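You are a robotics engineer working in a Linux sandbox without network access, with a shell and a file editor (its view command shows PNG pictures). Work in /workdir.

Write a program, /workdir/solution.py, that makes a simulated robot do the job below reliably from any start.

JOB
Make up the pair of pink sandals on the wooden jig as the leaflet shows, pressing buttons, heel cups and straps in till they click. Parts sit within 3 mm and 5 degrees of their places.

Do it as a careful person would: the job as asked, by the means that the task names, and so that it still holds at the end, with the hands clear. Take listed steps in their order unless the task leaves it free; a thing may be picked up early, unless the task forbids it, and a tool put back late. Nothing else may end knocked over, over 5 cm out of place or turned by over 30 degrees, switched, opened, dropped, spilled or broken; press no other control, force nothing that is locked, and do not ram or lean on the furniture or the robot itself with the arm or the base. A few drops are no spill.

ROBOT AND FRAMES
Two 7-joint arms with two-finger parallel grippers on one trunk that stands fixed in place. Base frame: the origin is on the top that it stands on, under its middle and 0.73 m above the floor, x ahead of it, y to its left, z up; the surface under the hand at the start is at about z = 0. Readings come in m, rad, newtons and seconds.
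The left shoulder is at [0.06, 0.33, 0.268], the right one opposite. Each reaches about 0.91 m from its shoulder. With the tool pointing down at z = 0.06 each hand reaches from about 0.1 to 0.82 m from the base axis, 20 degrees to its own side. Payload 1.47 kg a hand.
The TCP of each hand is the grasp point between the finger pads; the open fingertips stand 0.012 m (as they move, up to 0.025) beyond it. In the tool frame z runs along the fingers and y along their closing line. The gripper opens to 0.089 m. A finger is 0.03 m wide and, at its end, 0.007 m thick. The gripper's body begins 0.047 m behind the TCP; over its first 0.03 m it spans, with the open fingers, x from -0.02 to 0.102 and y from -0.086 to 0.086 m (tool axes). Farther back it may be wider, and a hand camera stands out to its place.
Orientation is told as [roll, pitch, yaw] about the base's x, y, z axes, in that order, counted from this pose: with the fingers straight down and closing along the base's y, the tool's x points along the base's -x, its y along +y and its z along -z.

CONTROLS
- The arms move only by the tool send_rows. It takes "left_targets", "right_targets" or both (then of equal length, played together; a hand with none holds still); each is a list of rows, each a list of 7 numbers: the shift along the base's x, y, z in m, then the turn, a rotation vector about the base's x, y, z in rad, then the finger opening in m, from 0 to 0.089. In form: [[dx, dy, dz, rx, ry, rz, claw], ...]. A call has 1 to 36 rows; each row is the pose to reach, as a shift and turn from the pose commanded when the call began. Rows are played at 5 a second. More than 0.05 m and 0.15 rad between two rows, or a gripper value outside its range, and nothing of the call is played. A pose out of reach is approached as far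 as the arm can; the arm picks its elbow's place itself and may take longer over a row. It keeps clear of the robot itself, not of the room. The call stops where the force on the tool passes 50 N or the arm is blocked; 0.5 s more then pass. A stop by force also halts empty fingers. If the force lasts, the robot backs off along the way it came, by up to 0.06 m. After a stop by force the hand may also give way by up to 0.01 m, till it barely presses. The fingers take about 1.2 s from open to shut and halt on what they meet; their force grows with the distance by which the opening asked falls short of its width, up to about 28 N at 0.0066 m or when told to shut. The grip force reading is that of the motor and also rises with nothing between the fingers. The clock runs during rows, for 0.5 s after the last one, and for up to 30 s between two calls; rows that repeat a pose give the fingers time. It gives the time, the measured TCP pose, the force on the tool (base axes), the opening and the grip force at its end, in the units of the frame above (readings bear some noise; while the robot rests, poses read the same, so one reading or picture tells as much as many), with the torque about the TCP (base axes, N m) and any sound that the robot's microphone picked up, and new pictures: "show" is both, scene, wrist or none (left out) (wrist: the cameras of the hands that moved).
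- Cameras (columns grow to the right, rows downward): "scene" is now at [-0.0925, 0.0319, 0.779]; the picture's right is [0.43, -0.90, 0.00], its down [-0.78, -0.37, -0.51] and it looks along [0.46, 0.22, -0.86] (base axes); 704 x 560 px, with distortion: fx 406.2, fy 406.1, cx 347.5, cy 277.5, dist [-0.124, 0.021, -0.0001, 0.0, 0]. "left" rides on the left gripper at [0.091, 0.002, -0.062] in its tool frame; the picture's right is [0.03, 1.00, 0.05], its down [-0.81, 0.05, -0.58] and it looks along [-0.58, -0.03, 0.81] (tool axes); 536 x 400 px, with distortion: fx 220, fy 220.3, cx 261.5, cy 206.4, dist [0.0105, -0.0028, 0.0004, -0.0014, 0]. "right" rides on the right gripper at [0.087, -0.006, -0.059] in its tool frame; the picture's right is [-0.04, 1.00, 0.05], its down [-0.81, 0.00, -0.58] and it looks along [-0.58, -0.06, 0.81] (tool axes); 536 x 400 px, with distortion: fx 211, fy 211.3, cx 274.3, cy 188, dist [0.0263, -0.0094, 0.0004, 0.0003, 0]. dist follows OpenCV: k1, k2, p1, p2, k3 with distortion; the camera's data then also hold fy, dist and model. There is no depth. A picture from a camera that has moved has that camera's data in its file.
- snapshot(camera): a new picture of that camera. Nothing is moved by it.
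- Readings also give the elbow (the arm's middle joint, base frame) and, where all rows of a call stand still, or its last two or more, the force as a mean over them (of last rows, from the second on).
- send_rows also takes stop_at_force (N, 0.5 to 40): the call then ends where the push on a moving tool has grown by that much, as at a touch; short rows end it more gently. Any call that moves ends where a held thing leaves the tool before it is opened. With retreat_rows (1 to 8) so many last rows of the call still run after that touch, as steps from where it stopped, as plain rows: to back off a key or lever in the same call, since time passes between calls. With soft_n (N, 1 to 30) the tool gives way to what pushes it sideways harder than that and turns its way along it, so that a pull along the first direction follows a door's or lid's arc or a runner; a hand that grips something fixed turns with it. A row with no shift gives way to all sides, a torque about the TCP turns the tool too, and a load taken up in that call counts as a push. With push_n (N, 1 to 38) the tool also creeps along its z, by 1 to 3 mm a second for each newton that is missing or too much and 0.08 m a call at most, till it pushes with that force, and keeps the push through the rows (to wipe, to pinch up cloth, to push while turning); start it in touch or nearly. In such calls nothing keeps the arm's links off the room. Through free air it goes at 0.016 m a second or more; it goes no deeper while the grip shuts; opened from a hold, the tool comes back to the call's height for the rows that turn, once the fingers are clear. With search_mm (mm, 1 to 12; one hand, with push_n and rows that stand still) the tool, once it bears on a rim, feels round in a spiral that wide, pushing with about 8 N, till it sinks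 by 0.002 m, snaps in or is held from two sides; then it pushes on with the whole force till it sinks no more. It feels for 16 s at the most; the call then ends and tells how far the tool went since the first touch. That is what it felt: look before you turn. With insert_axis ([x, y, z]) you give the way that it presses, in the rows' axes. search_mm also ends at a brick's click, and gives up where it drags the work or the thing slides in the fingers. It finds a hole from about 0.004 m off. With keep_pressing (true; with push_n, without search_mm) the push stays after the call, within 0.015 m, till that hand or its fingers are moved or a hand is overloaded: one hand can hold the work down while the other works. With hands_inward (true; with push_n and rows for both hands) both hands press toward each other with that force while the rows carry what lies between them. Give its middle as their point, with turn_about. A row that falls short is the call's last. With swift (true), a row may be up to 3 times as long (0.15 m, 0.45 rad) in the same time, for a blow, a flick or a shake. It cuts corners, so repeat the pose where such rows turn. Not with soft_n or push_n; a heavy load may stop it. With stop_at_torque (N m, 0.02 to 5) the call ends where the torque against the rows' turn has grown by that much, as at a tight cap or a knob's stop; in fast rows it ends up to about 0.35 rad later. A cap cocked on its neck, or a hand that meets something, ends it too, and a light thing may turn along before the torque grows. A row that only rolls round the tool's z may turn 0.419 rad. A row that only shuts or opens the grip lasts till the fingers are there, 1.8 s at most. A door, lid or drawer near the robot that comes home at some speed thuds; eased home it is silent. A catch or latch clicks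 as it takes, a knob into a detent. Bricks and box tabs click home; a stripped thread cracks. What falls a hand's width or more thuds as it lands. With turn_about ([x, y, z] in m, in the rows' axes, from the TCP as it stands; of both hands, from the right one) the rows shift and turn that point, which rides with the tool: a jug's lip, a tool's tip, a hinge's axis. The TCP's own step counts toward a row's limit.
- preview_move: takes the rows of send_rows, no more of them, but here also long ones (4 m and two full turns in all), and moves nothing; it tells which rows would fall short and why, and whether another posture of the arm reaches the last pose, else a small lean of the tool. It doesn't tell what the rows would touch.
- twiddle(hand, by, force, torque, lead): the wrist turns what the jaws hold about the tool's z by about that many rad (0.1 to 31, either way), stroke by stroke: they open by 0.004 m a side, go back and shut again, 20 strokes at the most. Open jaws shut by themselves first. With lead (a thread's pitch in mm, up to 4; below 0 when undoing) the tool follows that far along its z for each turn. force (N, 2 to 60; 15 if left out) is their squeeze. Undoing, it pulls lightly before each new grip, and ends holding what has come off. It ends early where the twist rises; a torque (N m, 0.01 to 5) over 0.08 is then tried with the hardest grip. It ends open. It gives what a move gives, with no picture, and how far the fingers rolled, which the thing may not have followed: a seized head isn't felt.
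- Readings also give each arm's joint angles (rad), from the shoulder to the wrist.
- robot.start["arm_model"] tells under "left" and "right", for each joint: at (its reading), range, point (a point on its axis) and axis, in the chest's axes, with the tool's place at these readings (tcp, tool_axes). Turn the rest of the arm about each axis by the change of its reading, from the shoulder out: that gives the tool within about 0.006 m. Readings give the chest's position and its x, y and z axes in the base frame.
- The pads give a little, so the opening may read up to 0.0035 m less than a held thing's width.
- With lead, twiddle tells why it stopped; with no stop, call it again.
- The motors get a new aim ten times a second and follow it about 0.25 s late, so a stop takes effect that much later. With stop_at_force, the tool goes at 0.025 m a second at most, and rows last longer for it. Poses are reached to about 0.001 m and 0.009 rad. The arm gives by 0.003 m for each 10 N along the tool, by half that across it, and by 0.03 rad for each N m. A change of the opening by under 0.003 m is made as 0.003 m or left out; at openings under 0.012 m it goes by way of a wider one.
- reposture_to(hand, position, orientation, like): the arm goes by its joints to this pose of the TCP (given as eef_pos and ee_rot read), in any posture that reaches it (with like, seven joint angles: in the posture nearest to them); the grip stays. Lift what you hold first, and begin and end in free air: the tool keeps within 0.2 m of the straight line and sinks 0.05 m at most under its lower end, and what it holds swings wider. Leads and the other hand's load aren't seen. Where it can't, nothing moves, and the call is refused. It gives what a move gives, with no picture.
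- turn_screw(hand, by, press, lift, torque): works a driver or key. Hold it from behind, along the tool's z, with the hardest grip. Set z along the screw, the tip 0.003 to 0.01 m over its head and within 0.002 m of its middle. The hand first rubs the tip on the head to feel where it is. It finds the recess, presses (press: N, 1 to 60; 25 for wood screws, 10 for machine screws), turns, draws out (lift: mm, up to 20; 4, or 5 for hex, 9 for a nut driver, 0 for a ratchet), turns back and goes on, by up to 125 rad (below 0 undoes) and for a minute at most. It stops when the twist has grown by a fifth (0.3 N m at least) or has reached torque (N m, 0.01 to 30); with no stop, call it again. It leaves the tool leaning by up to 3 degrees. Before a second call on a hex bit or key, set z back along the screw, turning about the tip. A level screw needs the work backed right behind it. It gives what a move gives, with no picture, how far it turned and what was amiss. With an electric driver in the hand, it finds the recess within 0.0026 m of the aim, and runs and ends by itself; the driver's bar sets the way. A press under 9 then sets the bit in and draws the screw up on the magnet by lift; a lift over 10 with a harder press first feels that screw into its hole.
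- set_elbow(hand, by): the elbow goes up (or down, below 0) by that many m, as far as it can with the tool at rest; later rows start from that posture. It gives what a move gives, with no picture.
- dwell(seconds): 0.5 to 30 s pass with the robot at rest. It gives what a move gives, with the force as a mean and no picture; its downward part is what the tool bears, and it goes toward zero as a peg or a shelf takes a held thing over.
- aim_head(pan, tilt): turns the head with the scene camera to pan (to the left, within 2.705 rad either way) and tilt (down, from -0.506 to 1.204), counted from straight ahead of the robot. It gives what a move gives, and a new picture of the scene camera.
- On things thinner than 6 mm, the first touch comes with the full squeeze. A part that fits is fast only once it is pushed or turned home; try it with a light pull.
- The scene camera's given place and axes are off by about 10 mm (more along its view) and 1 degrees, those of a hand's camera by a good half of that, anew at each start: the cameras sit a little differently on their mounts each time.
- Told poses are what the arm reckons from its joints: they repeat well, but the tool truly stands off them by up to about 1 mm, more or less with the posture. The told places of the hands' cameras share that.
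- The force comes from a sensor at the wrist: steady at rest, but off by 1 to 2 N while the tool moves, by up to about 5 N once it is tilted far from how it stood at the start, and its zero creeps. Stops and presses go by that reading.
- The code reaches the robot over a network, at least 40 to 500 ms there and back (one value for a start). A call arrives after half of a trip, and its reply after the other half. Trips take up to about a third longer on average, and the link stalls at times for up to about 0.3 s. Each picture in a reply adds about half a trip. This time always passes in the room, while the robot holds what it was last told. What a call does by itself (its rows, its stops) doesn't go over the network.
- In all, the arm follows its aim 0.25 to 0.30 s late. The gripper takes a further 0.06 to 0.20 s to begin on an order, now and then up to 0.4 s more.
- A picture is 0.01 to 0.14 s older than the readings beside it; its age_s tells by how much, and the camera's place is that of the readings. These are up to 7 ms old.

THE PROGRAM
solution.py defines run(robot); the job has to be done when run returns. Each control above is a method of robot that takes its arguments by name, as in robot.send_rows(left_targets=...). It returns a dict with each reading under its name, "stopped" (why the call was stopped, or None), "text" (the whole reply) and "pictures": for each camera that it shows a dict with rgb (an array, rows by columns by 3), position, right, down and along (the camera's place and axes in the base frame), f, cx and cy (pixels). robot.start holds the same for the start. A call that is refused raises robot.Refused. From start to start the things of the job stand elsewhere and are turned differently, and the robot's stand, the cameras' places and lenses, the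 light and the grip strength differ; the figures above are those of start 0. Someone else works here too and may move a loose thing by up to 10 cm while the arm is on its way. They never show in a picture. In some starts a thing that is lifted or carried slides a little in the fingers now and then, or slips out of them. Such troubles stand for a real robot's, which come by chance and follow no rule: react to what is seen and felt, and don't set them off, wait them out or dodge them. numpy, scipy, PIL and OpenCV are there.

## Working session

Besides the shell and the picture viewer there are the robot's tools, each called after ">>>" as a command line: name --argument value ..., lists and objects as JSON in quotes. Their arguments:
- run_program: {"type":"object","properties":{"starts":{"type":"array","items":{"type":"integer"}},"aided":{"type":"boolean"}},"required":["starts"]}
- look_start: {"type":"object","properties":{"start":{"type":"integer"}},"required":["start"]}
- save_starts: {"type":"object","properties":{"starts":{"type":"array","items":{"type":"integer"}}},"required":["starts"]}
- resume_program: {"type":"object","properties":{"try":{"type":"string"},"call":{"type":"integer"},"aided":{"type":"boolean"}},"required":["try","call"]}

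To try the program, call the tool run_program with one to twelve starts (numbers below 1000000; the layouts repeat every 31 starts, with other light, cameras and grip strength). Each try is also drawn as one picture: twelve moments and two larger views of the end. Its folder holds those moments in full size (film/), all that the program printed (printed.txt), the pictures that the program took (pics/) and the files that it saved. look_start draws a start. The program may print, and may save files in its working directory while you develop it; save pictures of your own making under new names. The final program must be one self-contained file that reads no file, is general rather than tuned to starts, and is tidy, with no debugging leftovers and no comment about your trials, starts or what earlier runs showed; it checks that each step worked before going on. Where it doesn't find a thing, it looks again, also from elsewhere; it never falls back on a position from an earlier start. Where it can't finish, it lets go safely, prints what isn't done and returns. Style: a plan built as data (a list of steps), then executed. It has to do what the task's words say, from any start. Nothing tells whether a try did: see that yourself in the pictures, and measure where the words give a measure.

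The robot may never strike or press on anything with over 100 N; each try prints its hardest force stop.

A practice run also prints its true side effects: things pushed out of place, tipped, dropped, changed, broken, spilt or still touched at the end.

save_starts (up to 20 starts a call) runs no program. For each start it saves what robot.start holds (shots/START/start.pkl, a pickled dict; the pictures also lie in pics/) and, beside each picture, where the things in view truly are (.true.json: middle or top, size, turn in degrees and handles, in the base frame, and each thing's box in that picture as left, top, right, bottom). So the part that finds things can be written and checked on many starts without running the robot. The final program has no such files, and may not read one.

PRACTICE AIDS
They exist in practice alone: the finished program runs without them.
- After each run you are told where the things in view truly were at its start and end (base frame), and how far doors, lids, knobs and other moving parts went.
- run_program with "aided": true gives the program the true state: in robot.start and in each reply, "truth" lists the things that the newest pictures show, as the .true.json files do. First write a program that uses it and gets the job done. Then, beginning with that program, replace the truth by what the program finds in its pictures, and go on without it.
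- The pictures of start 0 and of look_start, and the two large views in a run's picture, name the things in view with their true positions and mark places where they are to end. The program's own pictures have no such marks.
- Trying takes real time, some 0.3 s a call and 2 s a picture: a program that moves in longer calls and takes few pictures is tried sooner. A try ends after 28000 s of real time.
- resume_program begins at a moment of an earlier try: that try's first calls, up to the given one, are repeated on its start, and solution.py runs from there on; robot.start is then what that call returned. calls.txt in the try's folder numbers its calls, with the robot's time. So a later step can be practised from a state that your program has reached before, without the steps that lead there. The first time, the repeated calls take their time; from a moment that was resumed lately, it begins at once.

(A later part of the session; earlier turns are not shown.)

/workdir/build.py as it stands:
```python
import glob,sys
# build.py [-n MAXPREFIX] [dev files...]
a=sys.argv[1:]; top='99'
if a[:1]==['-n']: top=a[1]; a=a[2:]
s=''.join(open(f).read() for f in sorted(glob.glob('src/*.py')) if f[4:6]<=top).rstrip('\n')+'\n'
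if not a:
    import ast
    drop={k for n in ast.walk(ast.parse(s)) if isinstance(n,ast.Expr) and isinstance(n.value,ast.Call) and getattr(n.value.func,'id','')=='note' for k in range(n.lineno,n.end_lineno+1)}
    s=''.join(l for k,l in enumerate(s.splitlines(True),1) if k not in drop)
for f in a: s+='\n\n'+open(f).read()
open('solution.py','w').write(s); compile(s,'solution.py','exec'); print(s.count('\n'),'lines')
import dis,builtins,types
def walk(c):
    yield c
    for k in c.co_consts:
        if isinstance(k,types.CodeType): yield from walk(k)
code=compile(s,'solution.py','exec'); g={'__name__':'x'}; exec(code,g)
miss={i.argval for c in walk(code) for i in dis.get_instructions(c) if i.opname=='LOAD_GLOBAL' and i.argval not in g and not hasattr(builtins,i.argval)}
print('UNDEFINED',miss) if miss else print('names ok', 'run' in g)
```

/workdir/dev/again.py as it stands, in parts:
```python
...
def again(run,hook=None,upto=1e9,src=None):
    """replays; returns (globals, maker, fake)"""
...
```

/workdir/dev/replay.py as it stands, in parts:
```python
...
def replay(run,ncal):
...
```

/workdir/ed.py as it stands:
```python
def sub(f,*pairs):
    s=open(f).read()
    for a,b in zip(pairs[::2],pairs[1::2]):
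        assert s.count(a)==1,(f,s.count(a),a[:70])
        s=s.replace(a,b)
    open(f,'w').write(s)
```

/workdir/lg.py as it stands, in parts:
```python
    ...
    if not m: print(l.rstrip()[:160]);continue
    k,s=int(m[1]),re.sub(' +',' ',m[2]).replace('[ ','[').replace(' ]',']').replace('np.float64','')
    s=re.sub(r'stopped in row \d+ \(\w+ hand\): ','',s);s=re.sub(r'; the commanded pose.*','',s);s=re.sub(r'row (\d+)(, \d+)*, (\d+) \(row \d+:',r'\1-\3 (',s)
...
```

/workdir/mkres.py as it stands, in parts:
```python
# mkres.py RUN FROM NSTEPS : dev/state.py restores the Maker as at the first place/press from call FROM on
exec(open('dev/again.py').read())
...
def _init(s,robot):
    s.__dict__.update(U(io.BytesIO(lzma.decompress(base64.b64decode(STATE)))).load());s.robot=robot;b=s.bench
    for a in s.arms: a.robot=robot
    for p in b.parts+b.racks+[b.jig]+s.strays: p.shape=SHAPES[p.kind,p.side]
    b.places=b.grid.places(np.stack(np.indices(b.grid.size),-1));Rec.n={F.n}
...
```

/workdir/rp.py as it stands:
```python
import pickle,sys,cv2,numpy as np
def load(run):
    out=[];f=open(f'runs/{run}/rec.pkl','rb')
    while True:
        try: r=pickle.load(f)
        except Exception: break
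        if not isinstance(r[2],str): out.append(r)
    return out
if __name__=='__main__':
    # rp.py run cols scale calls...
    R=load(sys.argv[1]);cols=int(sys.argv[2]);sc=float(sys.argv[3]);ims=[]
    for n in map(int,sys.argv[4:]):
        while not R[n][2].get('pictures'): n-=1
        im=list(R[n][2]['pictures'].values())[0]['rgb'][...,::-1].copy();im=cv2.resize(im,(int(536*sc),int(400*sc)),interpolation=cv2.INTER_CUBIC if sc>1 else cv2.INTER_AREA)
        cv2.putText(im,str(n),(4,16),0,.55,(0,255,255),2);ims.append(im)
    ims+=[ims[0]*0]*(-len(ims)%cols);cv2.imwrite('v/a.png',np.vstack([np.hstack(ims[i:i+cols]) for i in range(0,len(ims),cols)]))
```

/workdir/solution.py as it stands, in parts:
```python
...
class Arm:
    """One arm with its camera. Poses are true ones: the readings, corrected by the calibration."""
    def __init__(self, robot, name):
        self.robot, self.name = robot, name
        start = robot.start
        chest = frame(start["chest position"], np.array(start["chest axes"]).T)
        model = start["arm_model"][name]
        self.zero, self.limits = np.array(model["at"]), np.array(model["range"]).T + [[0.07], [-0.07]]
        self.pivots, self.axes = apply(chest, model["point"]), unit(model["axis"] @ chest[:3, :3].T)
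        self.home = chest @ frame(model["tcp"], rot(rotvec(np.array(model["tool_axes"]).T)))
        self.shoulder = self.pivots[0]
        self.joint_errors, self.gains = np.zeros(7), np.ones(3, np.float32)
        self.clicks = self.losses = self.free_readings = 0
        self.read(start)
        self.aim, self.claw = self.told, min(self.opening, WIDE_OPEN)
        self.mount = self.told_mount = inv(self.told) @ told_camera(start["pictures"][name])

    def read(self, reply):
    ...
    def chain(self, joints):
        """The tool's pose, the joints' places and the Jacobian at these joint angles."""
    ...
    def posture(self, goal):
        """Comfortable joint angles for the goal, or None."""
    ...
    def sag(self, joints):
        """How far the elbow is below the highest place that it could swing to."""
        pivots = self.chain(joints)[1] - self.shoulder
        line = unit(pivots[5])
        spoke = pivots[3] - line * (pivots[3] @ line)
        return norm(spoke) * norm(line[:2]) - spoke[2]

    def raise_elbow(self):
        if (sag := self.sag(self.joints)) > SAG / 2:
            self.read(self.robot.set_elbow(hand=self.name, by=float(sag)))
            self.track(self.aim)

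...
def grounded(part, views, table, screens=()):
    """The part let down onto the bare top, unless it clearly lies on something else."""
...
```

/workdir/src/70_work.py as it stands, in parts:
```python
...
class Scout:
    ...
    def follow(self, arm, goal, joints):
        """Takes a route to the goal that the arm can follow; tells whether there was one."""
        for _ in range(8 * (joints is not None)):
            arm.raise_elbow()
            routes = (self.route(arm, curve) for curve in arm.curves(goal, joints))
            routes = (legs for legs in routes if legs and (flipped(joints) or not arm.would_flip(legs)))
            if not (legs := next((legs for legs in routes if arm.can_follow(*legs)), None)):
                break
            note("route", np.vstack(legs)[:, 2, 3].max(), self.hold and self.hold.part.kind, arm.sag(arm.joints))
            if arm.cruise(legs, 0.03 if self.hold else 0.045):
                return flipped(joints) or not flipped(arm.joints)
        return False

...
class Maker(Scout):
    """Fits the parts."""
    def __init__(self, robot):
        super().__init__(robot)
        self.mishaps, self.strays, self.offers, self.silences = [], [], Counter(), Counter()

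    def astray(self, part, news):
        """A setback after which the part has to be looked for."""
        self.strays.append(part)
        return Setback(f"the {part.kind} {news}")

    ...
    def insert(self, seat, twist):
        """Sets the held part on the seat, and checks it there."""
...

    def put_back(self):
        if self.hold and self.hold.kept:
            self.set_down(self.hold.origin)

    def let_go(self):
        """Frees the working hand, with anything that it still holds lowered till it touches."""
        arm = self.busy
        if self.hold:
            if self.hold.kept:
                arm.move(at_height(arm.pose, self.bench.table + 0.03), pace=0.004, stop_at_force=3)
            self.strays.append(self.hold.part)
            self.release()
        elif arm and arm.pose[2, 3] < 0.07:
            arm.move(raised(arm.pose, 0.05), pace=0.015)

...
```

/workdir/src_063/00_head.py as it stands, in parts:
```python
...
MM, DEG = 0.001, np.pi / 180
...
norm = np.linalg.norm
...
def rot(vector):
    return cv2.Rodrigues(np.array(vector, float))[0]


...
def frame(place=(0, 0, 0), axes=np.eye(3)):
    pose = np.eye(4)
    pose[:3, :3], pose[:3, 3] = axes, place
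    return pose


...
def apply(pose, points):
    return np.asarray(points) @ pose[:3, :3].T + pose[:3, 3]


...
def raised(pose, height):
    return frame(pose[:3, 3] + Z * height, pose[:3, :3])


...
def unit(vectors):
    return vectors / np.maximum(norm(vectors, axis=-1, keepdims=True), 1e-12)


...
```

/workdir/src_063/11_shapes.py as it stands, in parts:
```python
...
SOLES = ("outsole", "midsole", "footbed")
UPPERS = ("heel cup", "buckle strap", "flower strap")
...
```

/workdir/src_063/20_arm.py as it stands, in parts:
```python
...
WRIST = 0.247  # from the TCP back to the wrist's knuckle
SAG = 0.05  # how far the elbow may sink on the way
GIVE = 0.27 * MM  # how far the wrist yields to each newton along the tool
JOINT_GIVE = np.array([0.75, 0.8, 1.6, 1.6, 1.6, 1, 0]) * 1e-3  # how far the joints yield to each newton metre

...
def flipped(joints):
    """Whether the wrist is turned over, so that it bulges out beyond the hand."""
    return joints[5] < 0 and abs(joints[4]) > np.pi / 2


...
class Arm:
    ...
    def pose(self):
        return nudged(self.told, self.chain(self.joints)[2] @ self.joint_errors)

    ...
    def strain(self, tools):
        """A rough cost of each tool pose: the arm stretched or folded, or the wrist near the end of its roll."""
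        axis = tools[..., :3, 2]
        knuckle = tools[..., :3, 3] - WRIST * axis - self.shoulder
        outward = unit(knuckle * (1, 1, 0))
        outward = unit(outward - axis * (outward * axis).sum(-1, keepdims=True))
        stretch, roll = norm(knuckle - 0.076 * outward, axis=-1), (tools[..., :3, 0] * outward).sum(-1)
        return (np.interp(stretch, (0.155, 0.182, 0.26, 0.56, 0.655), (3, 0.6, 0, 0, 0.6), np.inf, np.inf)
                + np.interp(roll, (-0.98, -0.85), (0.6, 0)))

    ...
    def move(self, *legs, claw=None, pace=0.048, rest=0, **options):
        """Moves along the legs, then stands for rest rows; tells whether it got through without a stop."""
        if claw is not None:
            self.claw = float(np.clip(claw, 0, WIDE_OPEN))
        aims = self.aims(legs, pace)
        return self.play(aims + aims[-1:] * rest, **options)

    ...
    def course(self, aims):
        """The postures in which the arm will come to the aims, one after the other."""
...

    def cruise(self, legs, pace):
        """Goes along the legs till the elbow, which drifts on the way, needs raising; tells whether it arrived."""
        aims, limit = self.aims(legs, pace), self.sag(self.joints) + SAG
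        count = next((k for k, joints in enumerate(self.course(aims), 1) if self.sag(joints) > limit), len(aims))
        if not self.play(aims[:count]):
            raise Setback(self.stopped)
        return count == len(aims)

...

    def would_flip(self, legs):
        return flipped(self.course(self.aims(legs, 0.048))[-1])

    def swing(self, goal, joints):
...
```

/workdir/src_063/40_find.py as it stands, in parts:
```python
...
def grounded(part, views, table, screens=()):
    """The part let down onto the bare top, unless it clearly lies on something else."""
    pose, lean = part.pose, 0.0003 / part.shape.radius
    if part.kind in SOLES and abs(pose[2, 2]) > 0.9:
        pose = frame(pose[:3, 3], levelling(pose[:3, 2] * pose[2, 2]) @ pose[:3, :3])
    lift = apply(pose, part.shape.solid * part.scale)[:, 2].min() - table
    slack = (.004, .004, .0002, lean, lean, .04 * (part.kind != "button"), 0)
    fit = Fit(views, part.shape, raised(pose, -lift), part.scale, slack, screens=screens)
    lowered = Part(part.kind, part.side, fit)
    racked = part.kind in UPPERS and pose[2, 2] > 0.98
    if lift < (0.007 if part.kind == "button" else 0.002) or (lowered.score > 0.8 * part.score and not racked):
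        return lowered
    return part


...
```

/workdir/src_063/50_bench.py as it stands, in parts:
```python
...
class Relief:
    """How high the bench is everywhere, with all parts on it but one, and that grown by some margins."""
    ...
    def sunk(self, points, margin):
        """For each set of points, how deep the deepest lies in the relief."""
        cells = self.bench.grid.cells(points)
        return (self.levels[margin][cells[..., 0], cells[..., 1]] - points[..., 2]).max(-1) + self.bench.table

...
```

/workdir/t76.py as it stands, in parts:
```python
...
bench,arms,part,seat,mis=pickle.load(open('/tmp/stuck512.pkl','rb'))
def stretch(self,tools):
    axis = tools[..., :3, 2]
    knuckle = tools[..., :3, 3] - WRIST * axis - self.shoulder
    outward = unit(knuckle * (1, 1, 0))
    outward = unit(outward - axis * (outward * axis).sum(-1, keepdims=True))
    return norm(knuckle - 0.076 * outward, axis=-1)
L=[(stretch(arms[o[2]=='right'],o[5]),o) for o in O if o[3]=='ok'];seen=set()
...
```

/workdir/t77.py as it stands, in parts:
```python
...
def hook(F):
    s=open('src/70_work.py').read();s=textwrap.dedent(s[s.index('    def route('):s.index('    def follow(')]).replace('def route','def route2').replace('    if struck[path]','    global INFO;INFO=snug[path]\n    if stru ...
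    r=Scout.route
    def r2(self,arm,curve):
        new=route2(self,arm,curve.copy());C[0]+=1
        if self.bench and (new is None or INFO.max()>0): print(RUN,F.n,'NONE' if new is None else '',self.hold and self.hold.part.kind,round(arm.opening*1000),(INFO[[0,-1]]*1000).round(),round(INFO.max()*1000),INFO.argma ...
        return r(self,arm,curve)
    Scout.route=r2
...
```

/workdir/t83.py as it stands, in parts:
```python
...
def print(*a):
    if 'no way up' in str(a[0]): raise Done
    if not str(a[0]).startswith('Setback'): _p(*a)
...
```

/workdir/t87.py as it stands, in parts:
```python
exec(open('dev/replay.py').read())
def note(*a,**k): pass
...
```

>>> resume_program --try "067_start217" --call 757 --aided true

```text
start 217: the program ran to its end; ended at 1013 s after 1 calls; force stops 0; side effects: sa instep r is still touched; picture: runs/069_start217/film.png
truly, at the start (base frame, m): left black outsole middle [0.429, 0.542, 0.018], turned 6.0 degrees; left cork midsole middle [0.391, 0.685, 0.006], turned -22.0 degrees; left cream footbed middle [0.473, 0.764, 0.004], turned 152.0 degrees; right black outsole middle [0.363, 0.195, 0.018], turned -11.0 degrees; right cork midsole middle [0.33, 0.114, 0.006], turned -13.0 degrees; right cream footbed middle [0.244, 0.019, 0.004], turned 138.0 degrees; teal cushion button middle [0.253, 0.498, 0.005], turned -126.0 degrees; teal cushion button middle [0.271, 0.614, 0.005], turned 86.0 degrees; pink heel cup middle [0.565, 0.539, 0.026], turned -10.0 degrees; pink buckle strap middle [0.279, 0.418, 0.01], turned 22.0 degrees; pink flower strap middle [0.71, 0.637, 0.01], turned -37.0 degrees; teal cushion button middle [0.297, 0.351, 0.005], turned 119.0 degrees; teal cushion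 button middle [0.218, 0.448, 0.005], turned -137.0 degrees; pink heel cup middle [0.152, 0.277, 0.021], turned 123.0 degrees; pink buckle strap middle [0.574, 0.068, 0.01], turned 164.0 degrees; pink flower strap middle [0.583, -0.034, 0.01], turned 38.0 degrees
truly, at the end (base frame, m): left black outsole middle [0.462, 0.425, 0.033], turned -10.0 degrees; left cork midsole middle [0.462, 0.425, 0.03], turned -10.0 degrees; left cream footbed middle [0.461, 0.426, 0.041], turned -9.0 degrees; right black outsole middle [0.44, 0.305, 0.033], turned -11.0 degrees; right cork midsole middle [0.44, 0.305, 0.03], turned -11.0 degrees; right cream footbed middle [0.439, 0.305, 0.041], turned -11.0 degrees; teal cushion button middle [0.48, 0.423, 0.051], turned 150.0 degrees; teal cushion button middle [0.403, 0.436, 0.051], turned 142.0 degrees; pink heel cup middle [0.403, 0.436, 0.059], turned -9.0 degrees; pink buckle strap middle [0.455, 0.43, 0.065], turned -9.0 degrees; pink flower strap middle [0.71, 0.637, 0.01], turned -37.0 degrees; teal cushion button middle [0.381, 0.316, 0.051], turned -54.0 degrees; teal cushion button middle [0.458, 0.301, 0.051], turned -149.0 degrees; pink heel cup middle [0.382, 0.316, 0.059], turned -11.0 degrees; pink buckle strap middle [0.576, 0.071, 0.041], turned 72.0 degrees; pink flower strap middle [0.583, -0.034, 0.01], turned 38.0 degrees
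right [0.5706, 0.0596, 0.0602] [-0.012, 1.068, -1.864] [0.0, 0.2, 0.0] 0.0453 [2.641, -1.328, -2.142, 1.932, -1.126, -0.119, -0.361] [0.3368, -0.4311, 0.311]
stopped in row 3 (right hand): the arm was blocked (forearm on something outside); the commanded pose is now the measured one t: 1011.1
left_eef_pos: [0.315, 0.5841, 0.3206]
left_ee_rot: [0.004, 0.0, -2.763]
left_ft_force: [-0.8, 0.4, 1.0]
left_wrist_torque: [-0.04, -0.11, -0.03]
left_width: 0.0063
left_gripper_force: 0.1
left_joint angles: [-0.031, -0.506, -0.588, 2.161, -0.272, 1.419, -0.138]
left_elbow: [-0.0451, 0.356,
```

```bash
cd /workdir && cp final_067.py solution.py && ls runs/069_start217/pics | tail -4; python - <<'E'
import glob,cv2,numpy as np
a=cv2.imread(sorted(glob.glob('runs/069_start217/pics/*scene.png'))[-1]);b=cv2.imread(sorted(glob.glob('runs/069_start217/film/*.png'))[-1])
b=cv2.resize(b,(int(b.shape[1]*a.shape[0]/b.shape[0]),a.shape[0]));cv2.imwrite('v/a.png',np.hstack([a,b]))
E
```

```text
811_scene.json
811_scene.png
```

View /workdir/v/a.png

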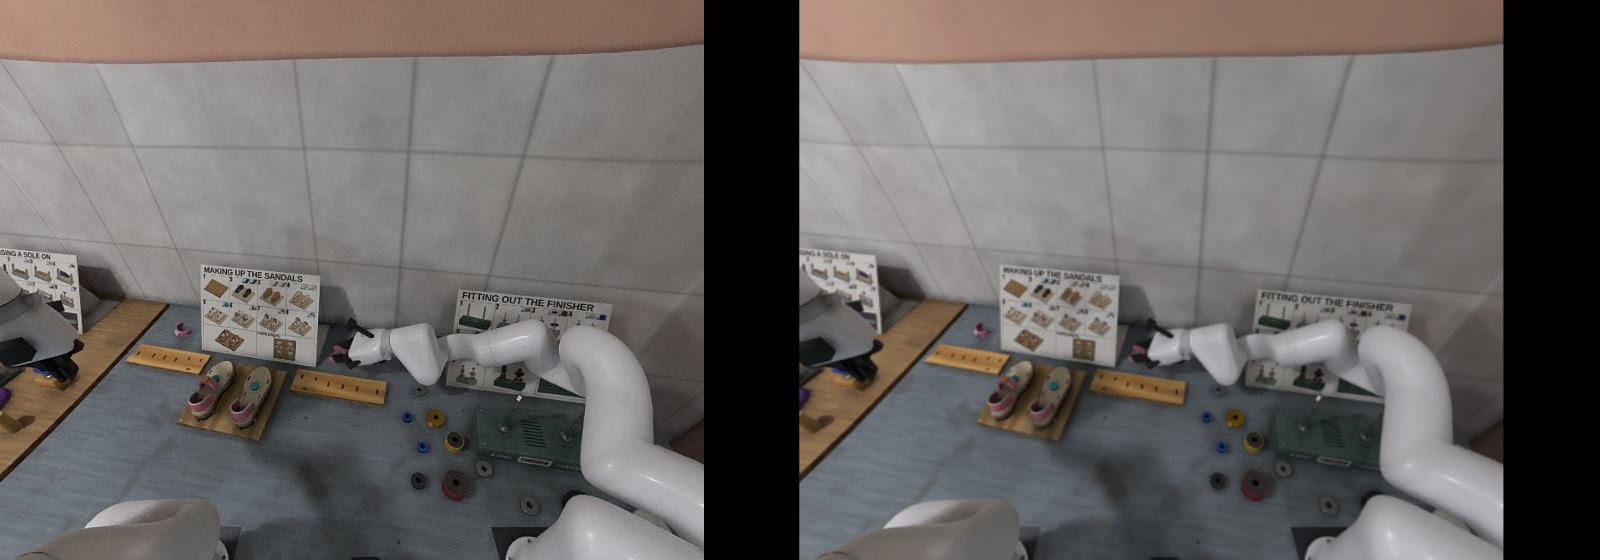

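```bash
cd /workdir && cmp solution.py final_067.py
cat > t88.py <<'E'
exec(open('dev/replay.py').read())
import os
runs=sorted(os.path.basename(os.path.dirname(f)) for f in glob.glob('runs/0[56]*/rec.pkl') if os.path.getsize(f)>2e7)
print(len(runs),runs[0],runs[-1])
for run in runs[-26:]:
    R=load(run)
    class Rb: start=R[0][2]
    if 'arm_model' not in Rb.start: continue
    arms={n:Arm(Rb,n) for n in('left','right')};out=[];mx=0
    for n,(name,kw,r) in enumerate(R):
        if 'left_joint angles' not in r: continue
        if name=='set_elbow':
            a=arms[kw['hand']];s0=a.sag(a.joints);a.read(r);s=a.sag(a.joints)
            if s>.04: out.append((n,a.name[0],round(s0,2),round(s,2),a.joints.round(1).tolist(),round(a.told[2,3],2)))
        for a in arms.values(): a.read(r);mx=max(mx,a.sag(a.joints)*(a.told[2,3]<.15))
    print(run,round(mx,2),len(out),str(out[:2]).replace('np.float64',''))
    del R
a=arms['right'];q=np.array([2.641,-1.328,-2.142,1.932,-1.126,-0.119,-0.361]);print(a.sag(q),a.limits,a.chain(q)[1][3:],a.posture(a.chain(q)[0]))
E
OMP_NUM_THREADS=1 python t88.py | cut -c1-220
```

```text
51 051_start133 064_start208
054_start172 0.31 3 [(779, 'l', (0.1), (0.1), [2.8, 1.0, -2.2, 2.7, 0.7, 1.5, -0.2], (0.17)), (784, 'l', (0.18), (0.15), [3.0, 1.3, -2.3, 2.9, 0.8, 1.6, -0.4], (0.15))]
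054_start173 0.09 0 []
054_start174 0.07 0 []
054_start175 0.09 0 []
054_start177 0.05 0 []
054_start178 0.05 0 []
055_start139 0.08 2 [(427, 'l', (0.1), (0.05), [3.0, 0.8, -2.4, 2.2, 0.3, 1.8, 2.5], (0.32)), (493, 'l', (0.04), (0.04), [3.0, -0.8, -2.1, 1.5, -0.8, 1.2, -1.5], (0.14))]
055_start174 0.06 0 []
055_start178 0.14 3 [(141, 'l', (0.14), (0.14), [3.1, -1.2, -1.6, 1.8, -1.2, 1.5, -0.8], (0.11)), (144, 'l', (0.14), (0.14), [3.1, -1.2, -1.6, 1.8, -1.2, 1.5, -0.8], (0.11))]
055_start180 0.12 1 [(892, 'r', (0.12), (0.12), [1.2, 1.2, -1.2, 2.1, 3.0, -0.0, -1.6], (0.08))]
055_start183 0.06 0 []
055_start184 0.08 0 []
055_start185 0.08 0 []
060_start139 0.03 0 []
064_start192 0.3 3 [(514, 'l', (0.15), (0.15), [-3.1, 1.1, 1.9, 2.7, -0.5, 1.5, -2.0], (0.14)), (529, 'l', (0.1), (0.09), [-3.1, 1.2, 2.5, 2.6, -0.5, 1.7, 0.8], (0.25))]
064_start198 0.1 0 []
064_start199 0.07 0 []
064_start200 0.07 0 []
064_start201 0.17 5 [(99, 'l', (0.08), (0.07), [3.1, 0.9, -2.3, 2.7, 0.7, 1.3, -0.3], (0.15)), (104, 'l', (0.17), (0.17), [3.1, 1.3, -2.1, 2.7, 0.8, 1.5, -1.3], (0.15))]
064_start202 0.09 0 []
064_start203 0.05 0 []
064_start204 0.17 1 [(1020, 'l', (0.06), (0.05), [-3.0, 0.9, 2.5, 2.5, -0.5, 1.0, 0.0], (0.32))]
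064_start205 0.04 0 []
064_start206 0.1 1 [(803, 'r', (0.05), (0.05), [1.1, 0.7, -1.2, 2.4, -0.2, -0.2, 1.0], (0.13))]
064_start207 0.08 0 []
064_start208 0.07 1 [(85, 'l', (0.06), (0.06), [3.1, -0.9, -2.1, 1.7, -1.4, 0.4, 0.6], (0.14))]
0.10416419826219961 [[-2.98 -1.95 -2.98  0.02 -2.98 -1.59 -2.98]
 [ 2.98  1.99  2.98  3.09  2.98  3.04  2.98]] [[ 0.34 -0.43  0.31]
 [ 0.48 -0.17  0.12]
 [ 0.48 -0.17  0.12]
 [ 0.53 -0.07  0.13]] [ 0.49  0.63  0.01  1.91  1.93  0.73 -2.5 ]
```

```bash
cd /workdir && cat dev/again.py; cat > t89.py <<'E'
exec(open('dev/again.py').read())
RUN=sys.argv[1]
def forearm(a,q):
    p=a.chain(q)[1];return np.vstack(np.linspace(p[5],p[3],7)[:,None]+.05*np.array([X,Y,Z,-X,-Y,-Z]))
S={}
def hook(F):
    def g(self,seat): S['m']=self;raise Done
    Maker.place=g
again(RUN,hook)
m=S['m'];rel=Relief(m.bench);out=[]
for n,(name,kw,r) in enumerate(load(RUN)):
    if name!='send_rows': continue
    a=m.arms['right_targets' in kw];q=np.array(r[a.name+'_joint angles']);s=rel.sunk(forearm(a,q),WIDE)
    if s>-.06:
        p=a.posture(a.chain(q)[0]);out.append((round(float(s),3),None if p is None else round(float(rel.sunk(forearm(a,p),WIDE)),3),n,round(float(a.sag(q)),2)))
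print(RUN,len(out),sorted(out,key=lambda x:-x[0])[:30:6])
E
for s in 192 198 199 200 201 202 203 204 205 206 207 208; do echo 064_start$s; done | OMP_NUM_THREADS=1 timeout 570 xargs -P2 -n1 python t89.py 2>&1 | cut -c1-220
```

```text
import pickle,os,sys,time,numpy as np
from rp import load
np.set_printoptions(suppress=True,precision=2,linewidth=200)
class Done(BaseException): pass
class Fake:
    class Refused(Exception): pass
    def __init__(s,run,upto=1e9): s.R=load(run);s.start=s.R[0][2];s.i=0;s.n=0;s.upto=upto;s.truth=None
    def __getattr__(s,name):
        def call(**kw):
            s.i+=1
            if s.i>=len(s.R) or s.n>=s.upto: raise Done
            nm,_,r=s.R[s.i]
            if nm!=name: print('DIVERGED at',s.n,nm,name);raise Done
            if isinstance(r,str): raise s.Refused(r)
            s.n+=1
            if r.get('pictures'): s.truth=r.get('truth')
            return r
        return call
def again(run,hook=None,upto=1e9,src=None):
    """replays; returns (globals, maker, fake)"""
    s=open(src or f'runs/{run}/solution.py').read().split('\n\nimport pickle, time, traceback')[0]
    g=sys.modules['__main__'].__dict__;keep=g.get('note');exec(s,g);g['note']=keep or (lambda *a,**k:None);F=Fake(run,upto);M=[]
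    init=g['Maker'].__init__
    def i2(self,r): init(self,r);M.append(self)
    g['Maker'].__init__=i2
    if hook: hook(F)
    try: g['run'](F)
    except Done: pass
    return M[0],F
064_start192 0 []
064_start198 0 []
064_start199 0 []
064_start200 0 []
064_start201 0 []
064_start202 0 []
064_start203 0 []
064_start205 0 []
064_start204 72 [(0.013, 0.03, 851, 0.06), (0.008, 0.026, 865, 0.06), (0.006, 0.023, 907, 0.06), (0.005, 0.021, 923, 0.06), (0.0, 0.017, 936, 0.06)]
064_start207 0 []
064_start206 0 []
064_start208 0 []
```

```bash
cd /workdir && python lg.py 064_start204 | cut -c1-200 | head -30; python lg.py 064_start204 835 870 | cut -c1-170
```

```text
56 stock -0.009 183.921 Counter() [('buckle strap', (0.55)), ('buckle strap', (0.57)), ('button', (0.57)), ('heel cup', (0.54))] <place outsole of left>
113 stock -0.009 184.02 Counter({('button', 0): 1, ('heel cup', 0): 1, ('buckle strap', 0): 1, ('flower strap', 0): 1, ('midsole', 1): 1, ('footbed', 1): 1}) []
169 the outsole wasn't where it was expected <place outsole of right>
271 stock -0.009 184.02 Counter() [('button', (0.55)), ('buckle strap', (0.55)), ('heel cup', (0.54)), ('button', (0.54))] <place midsole of left>
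325 stock -0.009 184.02 Counter() [('flower strap', (0.55)), ('buckle strap', (0.54))]
529 the arm fell short <place button of left>
846 the left arm finds no way up <place buckle strap of left>
874 the left arm finds no way up <place buckle strap of left>
902 the left arm finds no way up <place buckle strap of left>
1029 stock -0.009 184.02 Counter() [('buckle strap', (0.54))] <place buckle strap of left>
1064 stock -0.009 184.02 Counter() [('buckle strap', (0.6)), ('buckle strap', (0.49))]
1081 ! slid buckle strap 0.232 0.508 [-9.15 -0.71 6.68 42.57 -253.38 32.61] <place buckle strap of left>
1345 Both sandals are made up. <press flower strap of right>
1345 real 2191.279343366623 cpu 266.662659711
838 down [0.05 0.15 0.48 3.78 3.09 -1.79] [0.4 0.2 -0.1]
840 grip 47.845 47.9 [0.6 0. -0.1]
843 held buckle strap 0.757 0.757 [0.3 -0.08 0.06 -0.45 -3.16 -7.65]
844  > left hand out of reach, approached as far as the arm can: row 1
845 route 0.359 buckle strap 0.015
846 PRINT Setback: the left arm finds no way up
847 route 0.391 buckle strap 0.024
849 held buckle strap 0.747 0.759 [0.35 -0.07 0.18 0.26 -4.72 -4.73]
851 set -1.38 [-0.01 -0.57 0.11 -0.82 -3.01 1.56] [1.2 0.4 2.2]
855 confirm buckle strap 0.658 192 [-0.42 -0.28 0.09 -3.73 3.17 0.61] vs truth [1.35 -1.06 0.07] 90
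856 ===== place the buckle strap of the left sandal
856 transfer buckle strap left False 3.458 [0.57 0.52 0.] [0.27 -0.09 -0.] 0.048 60.388 30.0
858 route 0.117 None 0.007
861 confirm buckle strap 0.657 180 [0.09 -0.16 0.07 -3.08 3.75 0.92] vs truth [1.45 -1.23 0.23] 90
865 down [-0.37 0.31 0.31 -3.86 -1.77 -3.56] [0.5 0.1 -0.1]
867 grip 47.845 47.9 [0.5 0.1 0.]
870 held buckle strap 0.75 0.749 [-0.04 -0. 0.04 -2.36 2.39 -3.81]
```

```bash
cd /workdir && python - <<'E'
import json,glob,collections,cv2,numpy as np
T=collections.defaultdict(list)
for f in glob.glob('shots/*/pics/*.true.json')+glob.glob('shots/*/*.true.json'):
    d=json.load(open(f));d=d if isinstance(d,list) else d.get('things',d)
    for t in d:
        if isinstance(t,dict) and 'foot_top_z' in t: T[t['name']].append(t['foot_top_z'][1]-t['foot_top_z'][0])
print({k:(len(v),round(max(v),3)) for k,v in T.items() if max(v)>.045})
a=cv2.imread('runs/069_start217/pics/811_scene.png')[290:480,380:620];b=cv2.imread(sorted(glob.glob('runs/067_start217/film/*.png'))[0]);print(b.shape)
a=cv2.resize(a,None,fx=3,fy=3,interpolation=cv2.INTER_CUBIC);b=cv2.resize(b,(int(b.shape[1]*a.shape[0]/b.shape[0]),a.shape[0]));cv2.imwrite('v/a.png',np.hstack([a,b]))
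E
python - <<'E'
import sys;sys.path.insert(0,'/workdir')
from rp import load
import collections
T={}
for run in ('064_start203','064_start205','064_start199'):
  for n,kw,r in load(run):
    for t in r.get('truth') or []:
        if 'foot_top_z' in t and t['foot_top_z'][1]>.06 and not any(k in t['name'] for k in('sole','footbed','pink','teal')): T[t['name']]=(t['centre'],t['size'],t['foot_top_z'])
print(T)
E
```

```text
{'pink buckle strap': (186, 0.055), 'sandal leaflet': (9, 0.255), 'finisher leaflet': (3, 0.249)}
(400, 640, 3)
{'finisher leaflet': ([0.56, -0.429, 0.126], [0.401, 0.184, 0.253], [-0.001, 0.252]), 'wooden pressing block': ([0.442, 0.921, 0.034], [0.051, 0.027, 0.07], [-0.001, 0.069]), 'blue hand screw': ([0.54, 0.953, 0.039], [0.057, 0.022, 0.074], [0.002, 0.076]), 'sandal leaflet': ([0.724, 0.356, 0.126], [0.401, 0.184, 0.253], [-0.001, 0.252])}
```

View /workdir/v/a.png

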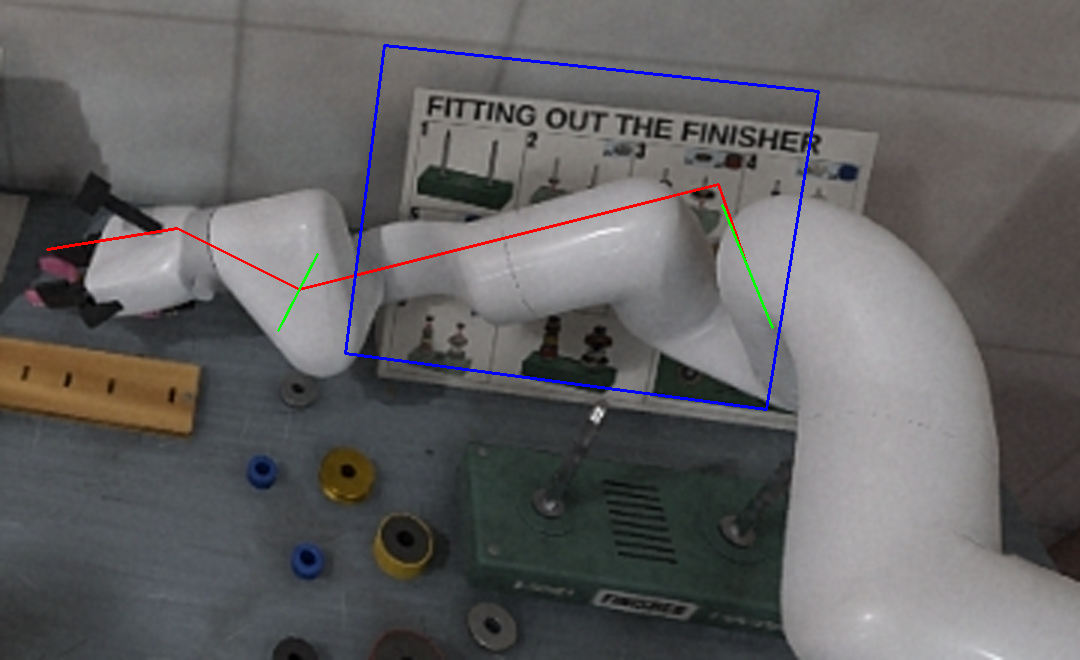

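```bash
cd /workdir && cat > t90.py <<'E'
exec(open('dev/replay.py').read())
import json
s=pickle.load(open('runs/064_start203/rec.pkl','rb'))[2]
class Rb: start=s
a=Arm(Rb,'right');q=np.array([2.641,-1.328,-2.142,1.932,-1.126,-0.119,-0.361]);T,P,J=a.chain(q)
d=json.load(open('runs/069_start217/pics/811_scene.json'));R=np.array([d['right'],d['down'],d['along']])
def pr(p): return cv2.projectPoints((np.array(p,float).reshape(-1,3)-d['position'])@R.T,np.zeros(3),np.zeros(3),np.array([[d['f'],0,d['cx']],[0,d['fy'],d['cy']],[0,0,1]]),np.array(d['dist'],float))[0][:,0]
im=cv2.resize(cv2.imread('runs/069_start217/pics/811_scene.png')[260:480,320:680],None,fx=3,fy=3,interpolation=cv2.INTER_CUBIC)
def ln(p,c): cv2.polylines(im,[((pr(p)-(320,260))*3).astype(int)],False,c,2)
ax=J[3:,4];foot=P[4]+ax*((P[3]-P[4])@ax);print(P,ax,foot,norm(foot-P[3]),J[3:,3],J[3:,5],T[:3,3],d['position'])
ln([P[3],foot,P[4],P[6],T[:3,3]],(0,0,255));ln([P[3]-.07*J[3:,3],P[3]+.07*J[3:,3]],(0,255,0));ln([P[5]-.07*J[3:,5],P[5]+.07*J[3:,5]],(0,255,0))
F=frame((.541,-.449,.124),rot(Z*-10*DEG));L=apply(F,np.array([(-.09,.2,-.124),(-.09,-.2,-.124),(.09,-.2,.124),(.09,.2,.124),(-.09,.2,-.124)]));ln(L,(255,0,0))
n=unit(np.cross(L[1]-L[0],L[3]-L[0]));print((np.linspace(foot,P[4],6)-L[0])@n)
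cv2.imwrite('v/a.png',im)
E
OMP_NUM_THREADS=1 python t90.py; grep -n "LEAFLET_SIZE =" src/*
```

```text
[[ 0.06 -0.33  0.27]
 [ 0.06 -0.33  0.27]
 [ 0.31 -0.47  0.34]
 [ 0.34 -0.43  0.31]
 [ 0.48 -0.17  0.12]
 [ 0.48 -0.17  0.12]
 [ 0.53 -0.07  0.13]] [ 0.18  0.8  -0.58] [ 0.41 -0.45  0.31] 0.07751889014267996 [0.08 0.57 0.82] [-0.85  0.42  0.32] [0.57 0.06 0.06] [-0.0635, -0.0001, 0.8085]
[0.21 0.19 0.16 0.14 0.11 0.09]
src/11_shapes.py:11:LEAFLET_SIZE = 147, 415, 269  # how far it leans back, its width and its height
```

View /workdir/v/a.png

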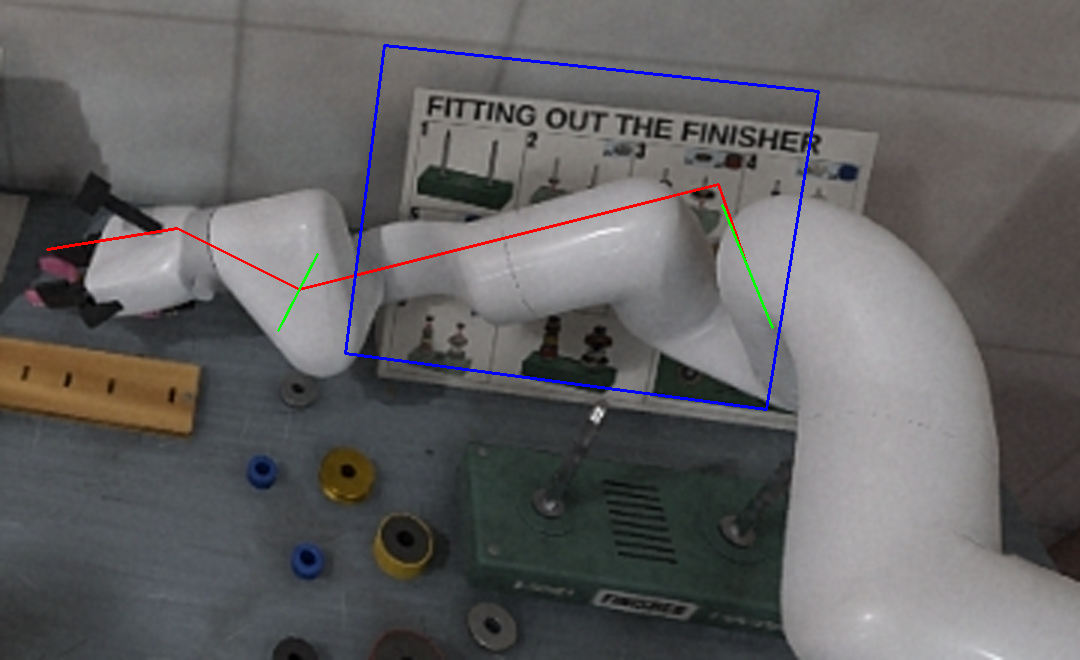

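```bash
cd /workdir && cat > t88.py <<'E'
exec(open('dev/replay.py').read())
import os
runs=sorted(os.path.basename(os.path.dirname(f)) for f in glob.glob('runs/0[56]*/rec.pkl') if os.path.getsize(f)>2e7)
for run in runs[-36:]:
    R=load(run)
    class Rb: start=R[0][2]
    if 'arm_model' not in Rb.start: continue
    arms={n:Arm(Rb,n) for n in('left','right')};out=[];trig=[]
    for n,(name,kw,r) in enumerate(R):
        if name not in('send_rows','set_elbow'): continue
        a=arms[kw.get('hand') or ('right' if 'right_targets' in kw else 'left')];a.read(r);T,P,J=a.chain(a.joints)
        out.append((round(P[3,2]-.1*J[5,3]-.05,2),round(P[3,2],2),round(a.sag(a.joints),2),a.name[0],n))
        if name=='set_elbow' and a.sag(a.joints)>.05: trig.append((n,round(P[3,2],2)))
    print(run,str((min(out),min(out,key=lambda o:o[1]),trig)).replace('np.float64',''))
    del R
E
OMP_NUM_THREADS=1 python t88.py | tr -d "()'" | cut -c1-170
```

```text
052_start161 0.25, 0.39, 0.16, l, 514, 0.26, 0.35, 0.01, r, 664, [521, 0.51, 524, 0.51, 527, 0.51, 531, 0.51, 534, 0.51, 543, 0.51, 546, 0.51, 651, 0.38, 654, 0.38, 657, 
052_start162 0.26, 0.21, 0.22, l, 714, 0.26, 0.21, 0.22, l, 714, [511, 0.49, 520, 0.51]
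052_start163 0.25, 0.33, 0.0, l, 491, 0.25, 0.33, 0.0, l, 491, [571, 0.38]
052_start182 0.24, 0.34, 0.01, r, 130, 0.24, 0.34, 0.01, r, 130, [245, 0.4]
054_start139 0.33, 0.42, 0.01, l, 222, 0.33, 0.42, 0.01, l, 222, []
054_start161 0.26, 0.4, 0.13, l, 447, 0.42, 0.37, 0.15, l, 582, [574, 0.39, 577, 0.39, 580, 0.39]
054_start166 0.27, 0.33, 0.0, l, 623, 0.27, 0.33, 0.0, l, 623, []
054_start167 0.22, 0.34, 0.02, r, 559, 0.3, 0.31, 0.0, l, 309, []
054_start168 0.24, 0.32, 0.0, r, 174, 0.24, 0.32, 0.0, r, 174, []
054_start169 0.3, 0.38, 0.0, r, 171, 0.31, 0.38, 0.0, r, 170, []
054_start172 0.1, 0.23, 0.3, l, 787, 0.1, 0.23, 0.31, l, 786, [779, 0.45, 784, 0.37, 789, 0.23]
054_start173 0.31, 0.41, 0.02, r, 107, 0.38, 0.36, 0.04, l, 719, []
054_start174 0.28, 0.34, 0.0, r, 507, 0.28, 0.34, 0.0, r, 507, []
054_start175 0.25, 0.39, 0.16, r, 734, 0.33, 0.29, 0.09, l, 819, []
054_start177 0.3, 0.34, 0.0, l, 216, 0.3, 0.34, 0.0, l, 216, []
054_start178 0.31, 0.4, 0.01, r, 169, 0.35, 0.37, 0.0, l, 204, []
055_start139 0.31, 0.41, 0.02, l, 338, 0.41, 0.4, 0.03, l, 465, [427, 0.5]
055_start174 0.27, 0.34, 0.0, r, 618, 0.28, 0.34, 0.0, r, 617, []
055_start178 0.31, 0.4, 0.01, r, 190, 0.32, 0.32, 0.01, l, 335, [141, 0.37, 144, 0.37, 147, 0.37]
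055_start180 0.28, 0.36, 0.01, r, 203, 0.28, 0.36, 0.01, r, 203, [892, 0.36]
055_start183 0.23, 0.32, 0.01, r, 700, 0.23, 0.32, 0.01, r, 700, []
055_start184 0.26, 0.33, 0.0, r, 181, 0.26, 0.33, 0.0, r, 181, []
055_start185 0.24, 0.36, 0.05, r, 742, 0.25, 0.34, 0.0, r, 207, []
060_start139 0.34, 0.45, 0.03, l, 55, 0.36, 0.43, 0.0, l, 64, []
064_start192 0.29, 0.39, 0.02, l, 969, 0.31, 0.26, 0.3, l, 535, [514, 0.42, 529, 0.43, 542, 0.32]
064_start198 0.25, 0.34, 0.01, r, 585, 0.29, 0.32, 0.0, l, 334, []
064_start199 0.15, 0.28, 0.02, l, 575, 0.15, 0.28, 0.02, l, 575, []
064_start200 0.29, 0.37, 0.01, r, 185, 0.29, 0.37, 0.01, r, 185, []
064_start201 0.21, 0.33, 0.01, r, 484, 0.21, 0.33, 0.01, r, 484, [99, 0.48, 104, 0.38, 577, 0.5, 593, 0.52, 596, 0.51]
064_start202 0.25, 0.38, 0.09, l, 945, 0.27, 0.37, 0.02, l, 729, []
064_start203 0.29, 0.4, 0.04, r, 547, 0.3, 0.34, 0.0, l, 718, []
064_start204 0.16, 0.29, 0.17, l, 838, 0.16, 0.29, 0.17, l, 838, [1020, 0.48]
064_start205 0.28, 0.34, 0.0, r, 470, 0.29, 0.34, 0.0, r, 469, []
064_start206 0.24, 0.37, 0.07, l, 1064, 0.24, 0.37, 0.07, l, 1064, []
064_start207 0.26, 0.35, 0.01, r, 144, 0.26, 0.35, 0.01, r, 144, []
064_start208 0.28, 0.37, 0.01, r, 267, 0.31, 0.34, 0.0, l, 216, [85, 0.42]
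```

```bash
cd /workdir && cp -r src src_067 && python - <<'E'
from ed import sub
sub('src/20_arm.py',
'''SAG = 0.05  # how far the elbow may sink on the way
''','''SAG = 0.05  # how far the elbow may sink on the way
HOUSING = 0.1  # how far the elbow's housing stands out along its axis
''',
'''    def cruise(self, legs, pace):
        """Goes along the legs till the elbow, which drifts on the way, needs raising; tells whether it arrived."""
        aims, limit = self.aims(legs, pace), self.sag(self.joints) + SAG
        count = next((k for k, joints in enumerate(self.course(aims), 1) if self.sag(joints) > limit), len(aims))
''','''    def stretch(self, postures):
        """The postures up to that in which the elbow, which drifts on the way, needs raising."""
        limit = self.sag(self.joints) + SAG
        return postures[:next((k for k, joints in enumerate(postures, 1) if self.sag(joints) > limit), None)]

    def cruise(self, legs, pace):
        """Goes along the legs for one stretch; tells whether it arrived."""
        aims = self.aims(legs, pace)
        count = len(self.stretch(self.course(aims)))
''',
'''    def would_flip(self, legs):
        return flipped(self.course(self.aims(legs, 0.048))[-1])
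''','''    def keeps_posture(self, legs, joints):
        """Whether the legs neither let the elbow droop onto the bench nor turn the wrist over, unless that is meant."""
        postures = self.course(self.aims(legs, 0.048))
        tool, pivots, jacobian = self.chain(last := self.stretch(postures)[-1])
        droops = self.sag(last) > 1.5 * SAG and tool[2, 3] < 0.2 and pivots[3, 2] - HOUSING * jacobian[5, 3] < 0.29
        return not droops and (flipped(joints) or not flipped(postures[-1]))
''',
'''        stretch, roll = norm(knuckle''','''        span, roll = norm(knuckle''',
'''np.interp(stretch, (0.155''','''np.interp(span, (0.155''')
sub('src/70_work.py',
'''if legs and (flipped(joints) or not arm.would_flip(legs)))''','''if legs and arm.keeps_posture(legs, joints))''',
'''self.offers, self.silences = [], [], Counter()''','''self.offers, self.silences = [], set(), Counter()''',
'''        self.strays.append(part)
''','''        self.strays.add(part)
''',
'''            self.strays.append(self.hold.part)
''','''            self.strays.add(self.hold.part)
''',
'''    def put_back(self):
        if self.hold and self.hold.kept:
''','''    def put_back(self):
        """Lifts a part that is still held clear of its seat and returns it, to be looked at afresh."""
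        if self.hold and self.hold.kept:
            self.strays.add(self.hold.part)
            self.busy.move(raised(self.busy.pose, 0.035), pace=0.01)
''')
sub('src/40_find.py','''    if part.kind in SOLES and abs(pose[2, 2]) > 0.9:''','''    if part.kind not in UPPERS and abs(pose[2, 2]) > 0.9:''')
sub('mkres.py','+s.strays:','+list(s.strays):',"s.robot=robot;b=s.bench","s.robot=robot;b=s.bench;s.strays=set(s.strays)")
E
python build.py dev/rec.py dev/full.py; awk 'length>120 && !/note\(/' src/*.py
```

```text
2134 lines
names ok True
                 np.arccos(-(transfer.pose @ transfer.grip)[2, 2]) / DEG, np.arccos(-(transfer.target @ transfer.grip)[2, 2] * .9999999) / DEG)
```

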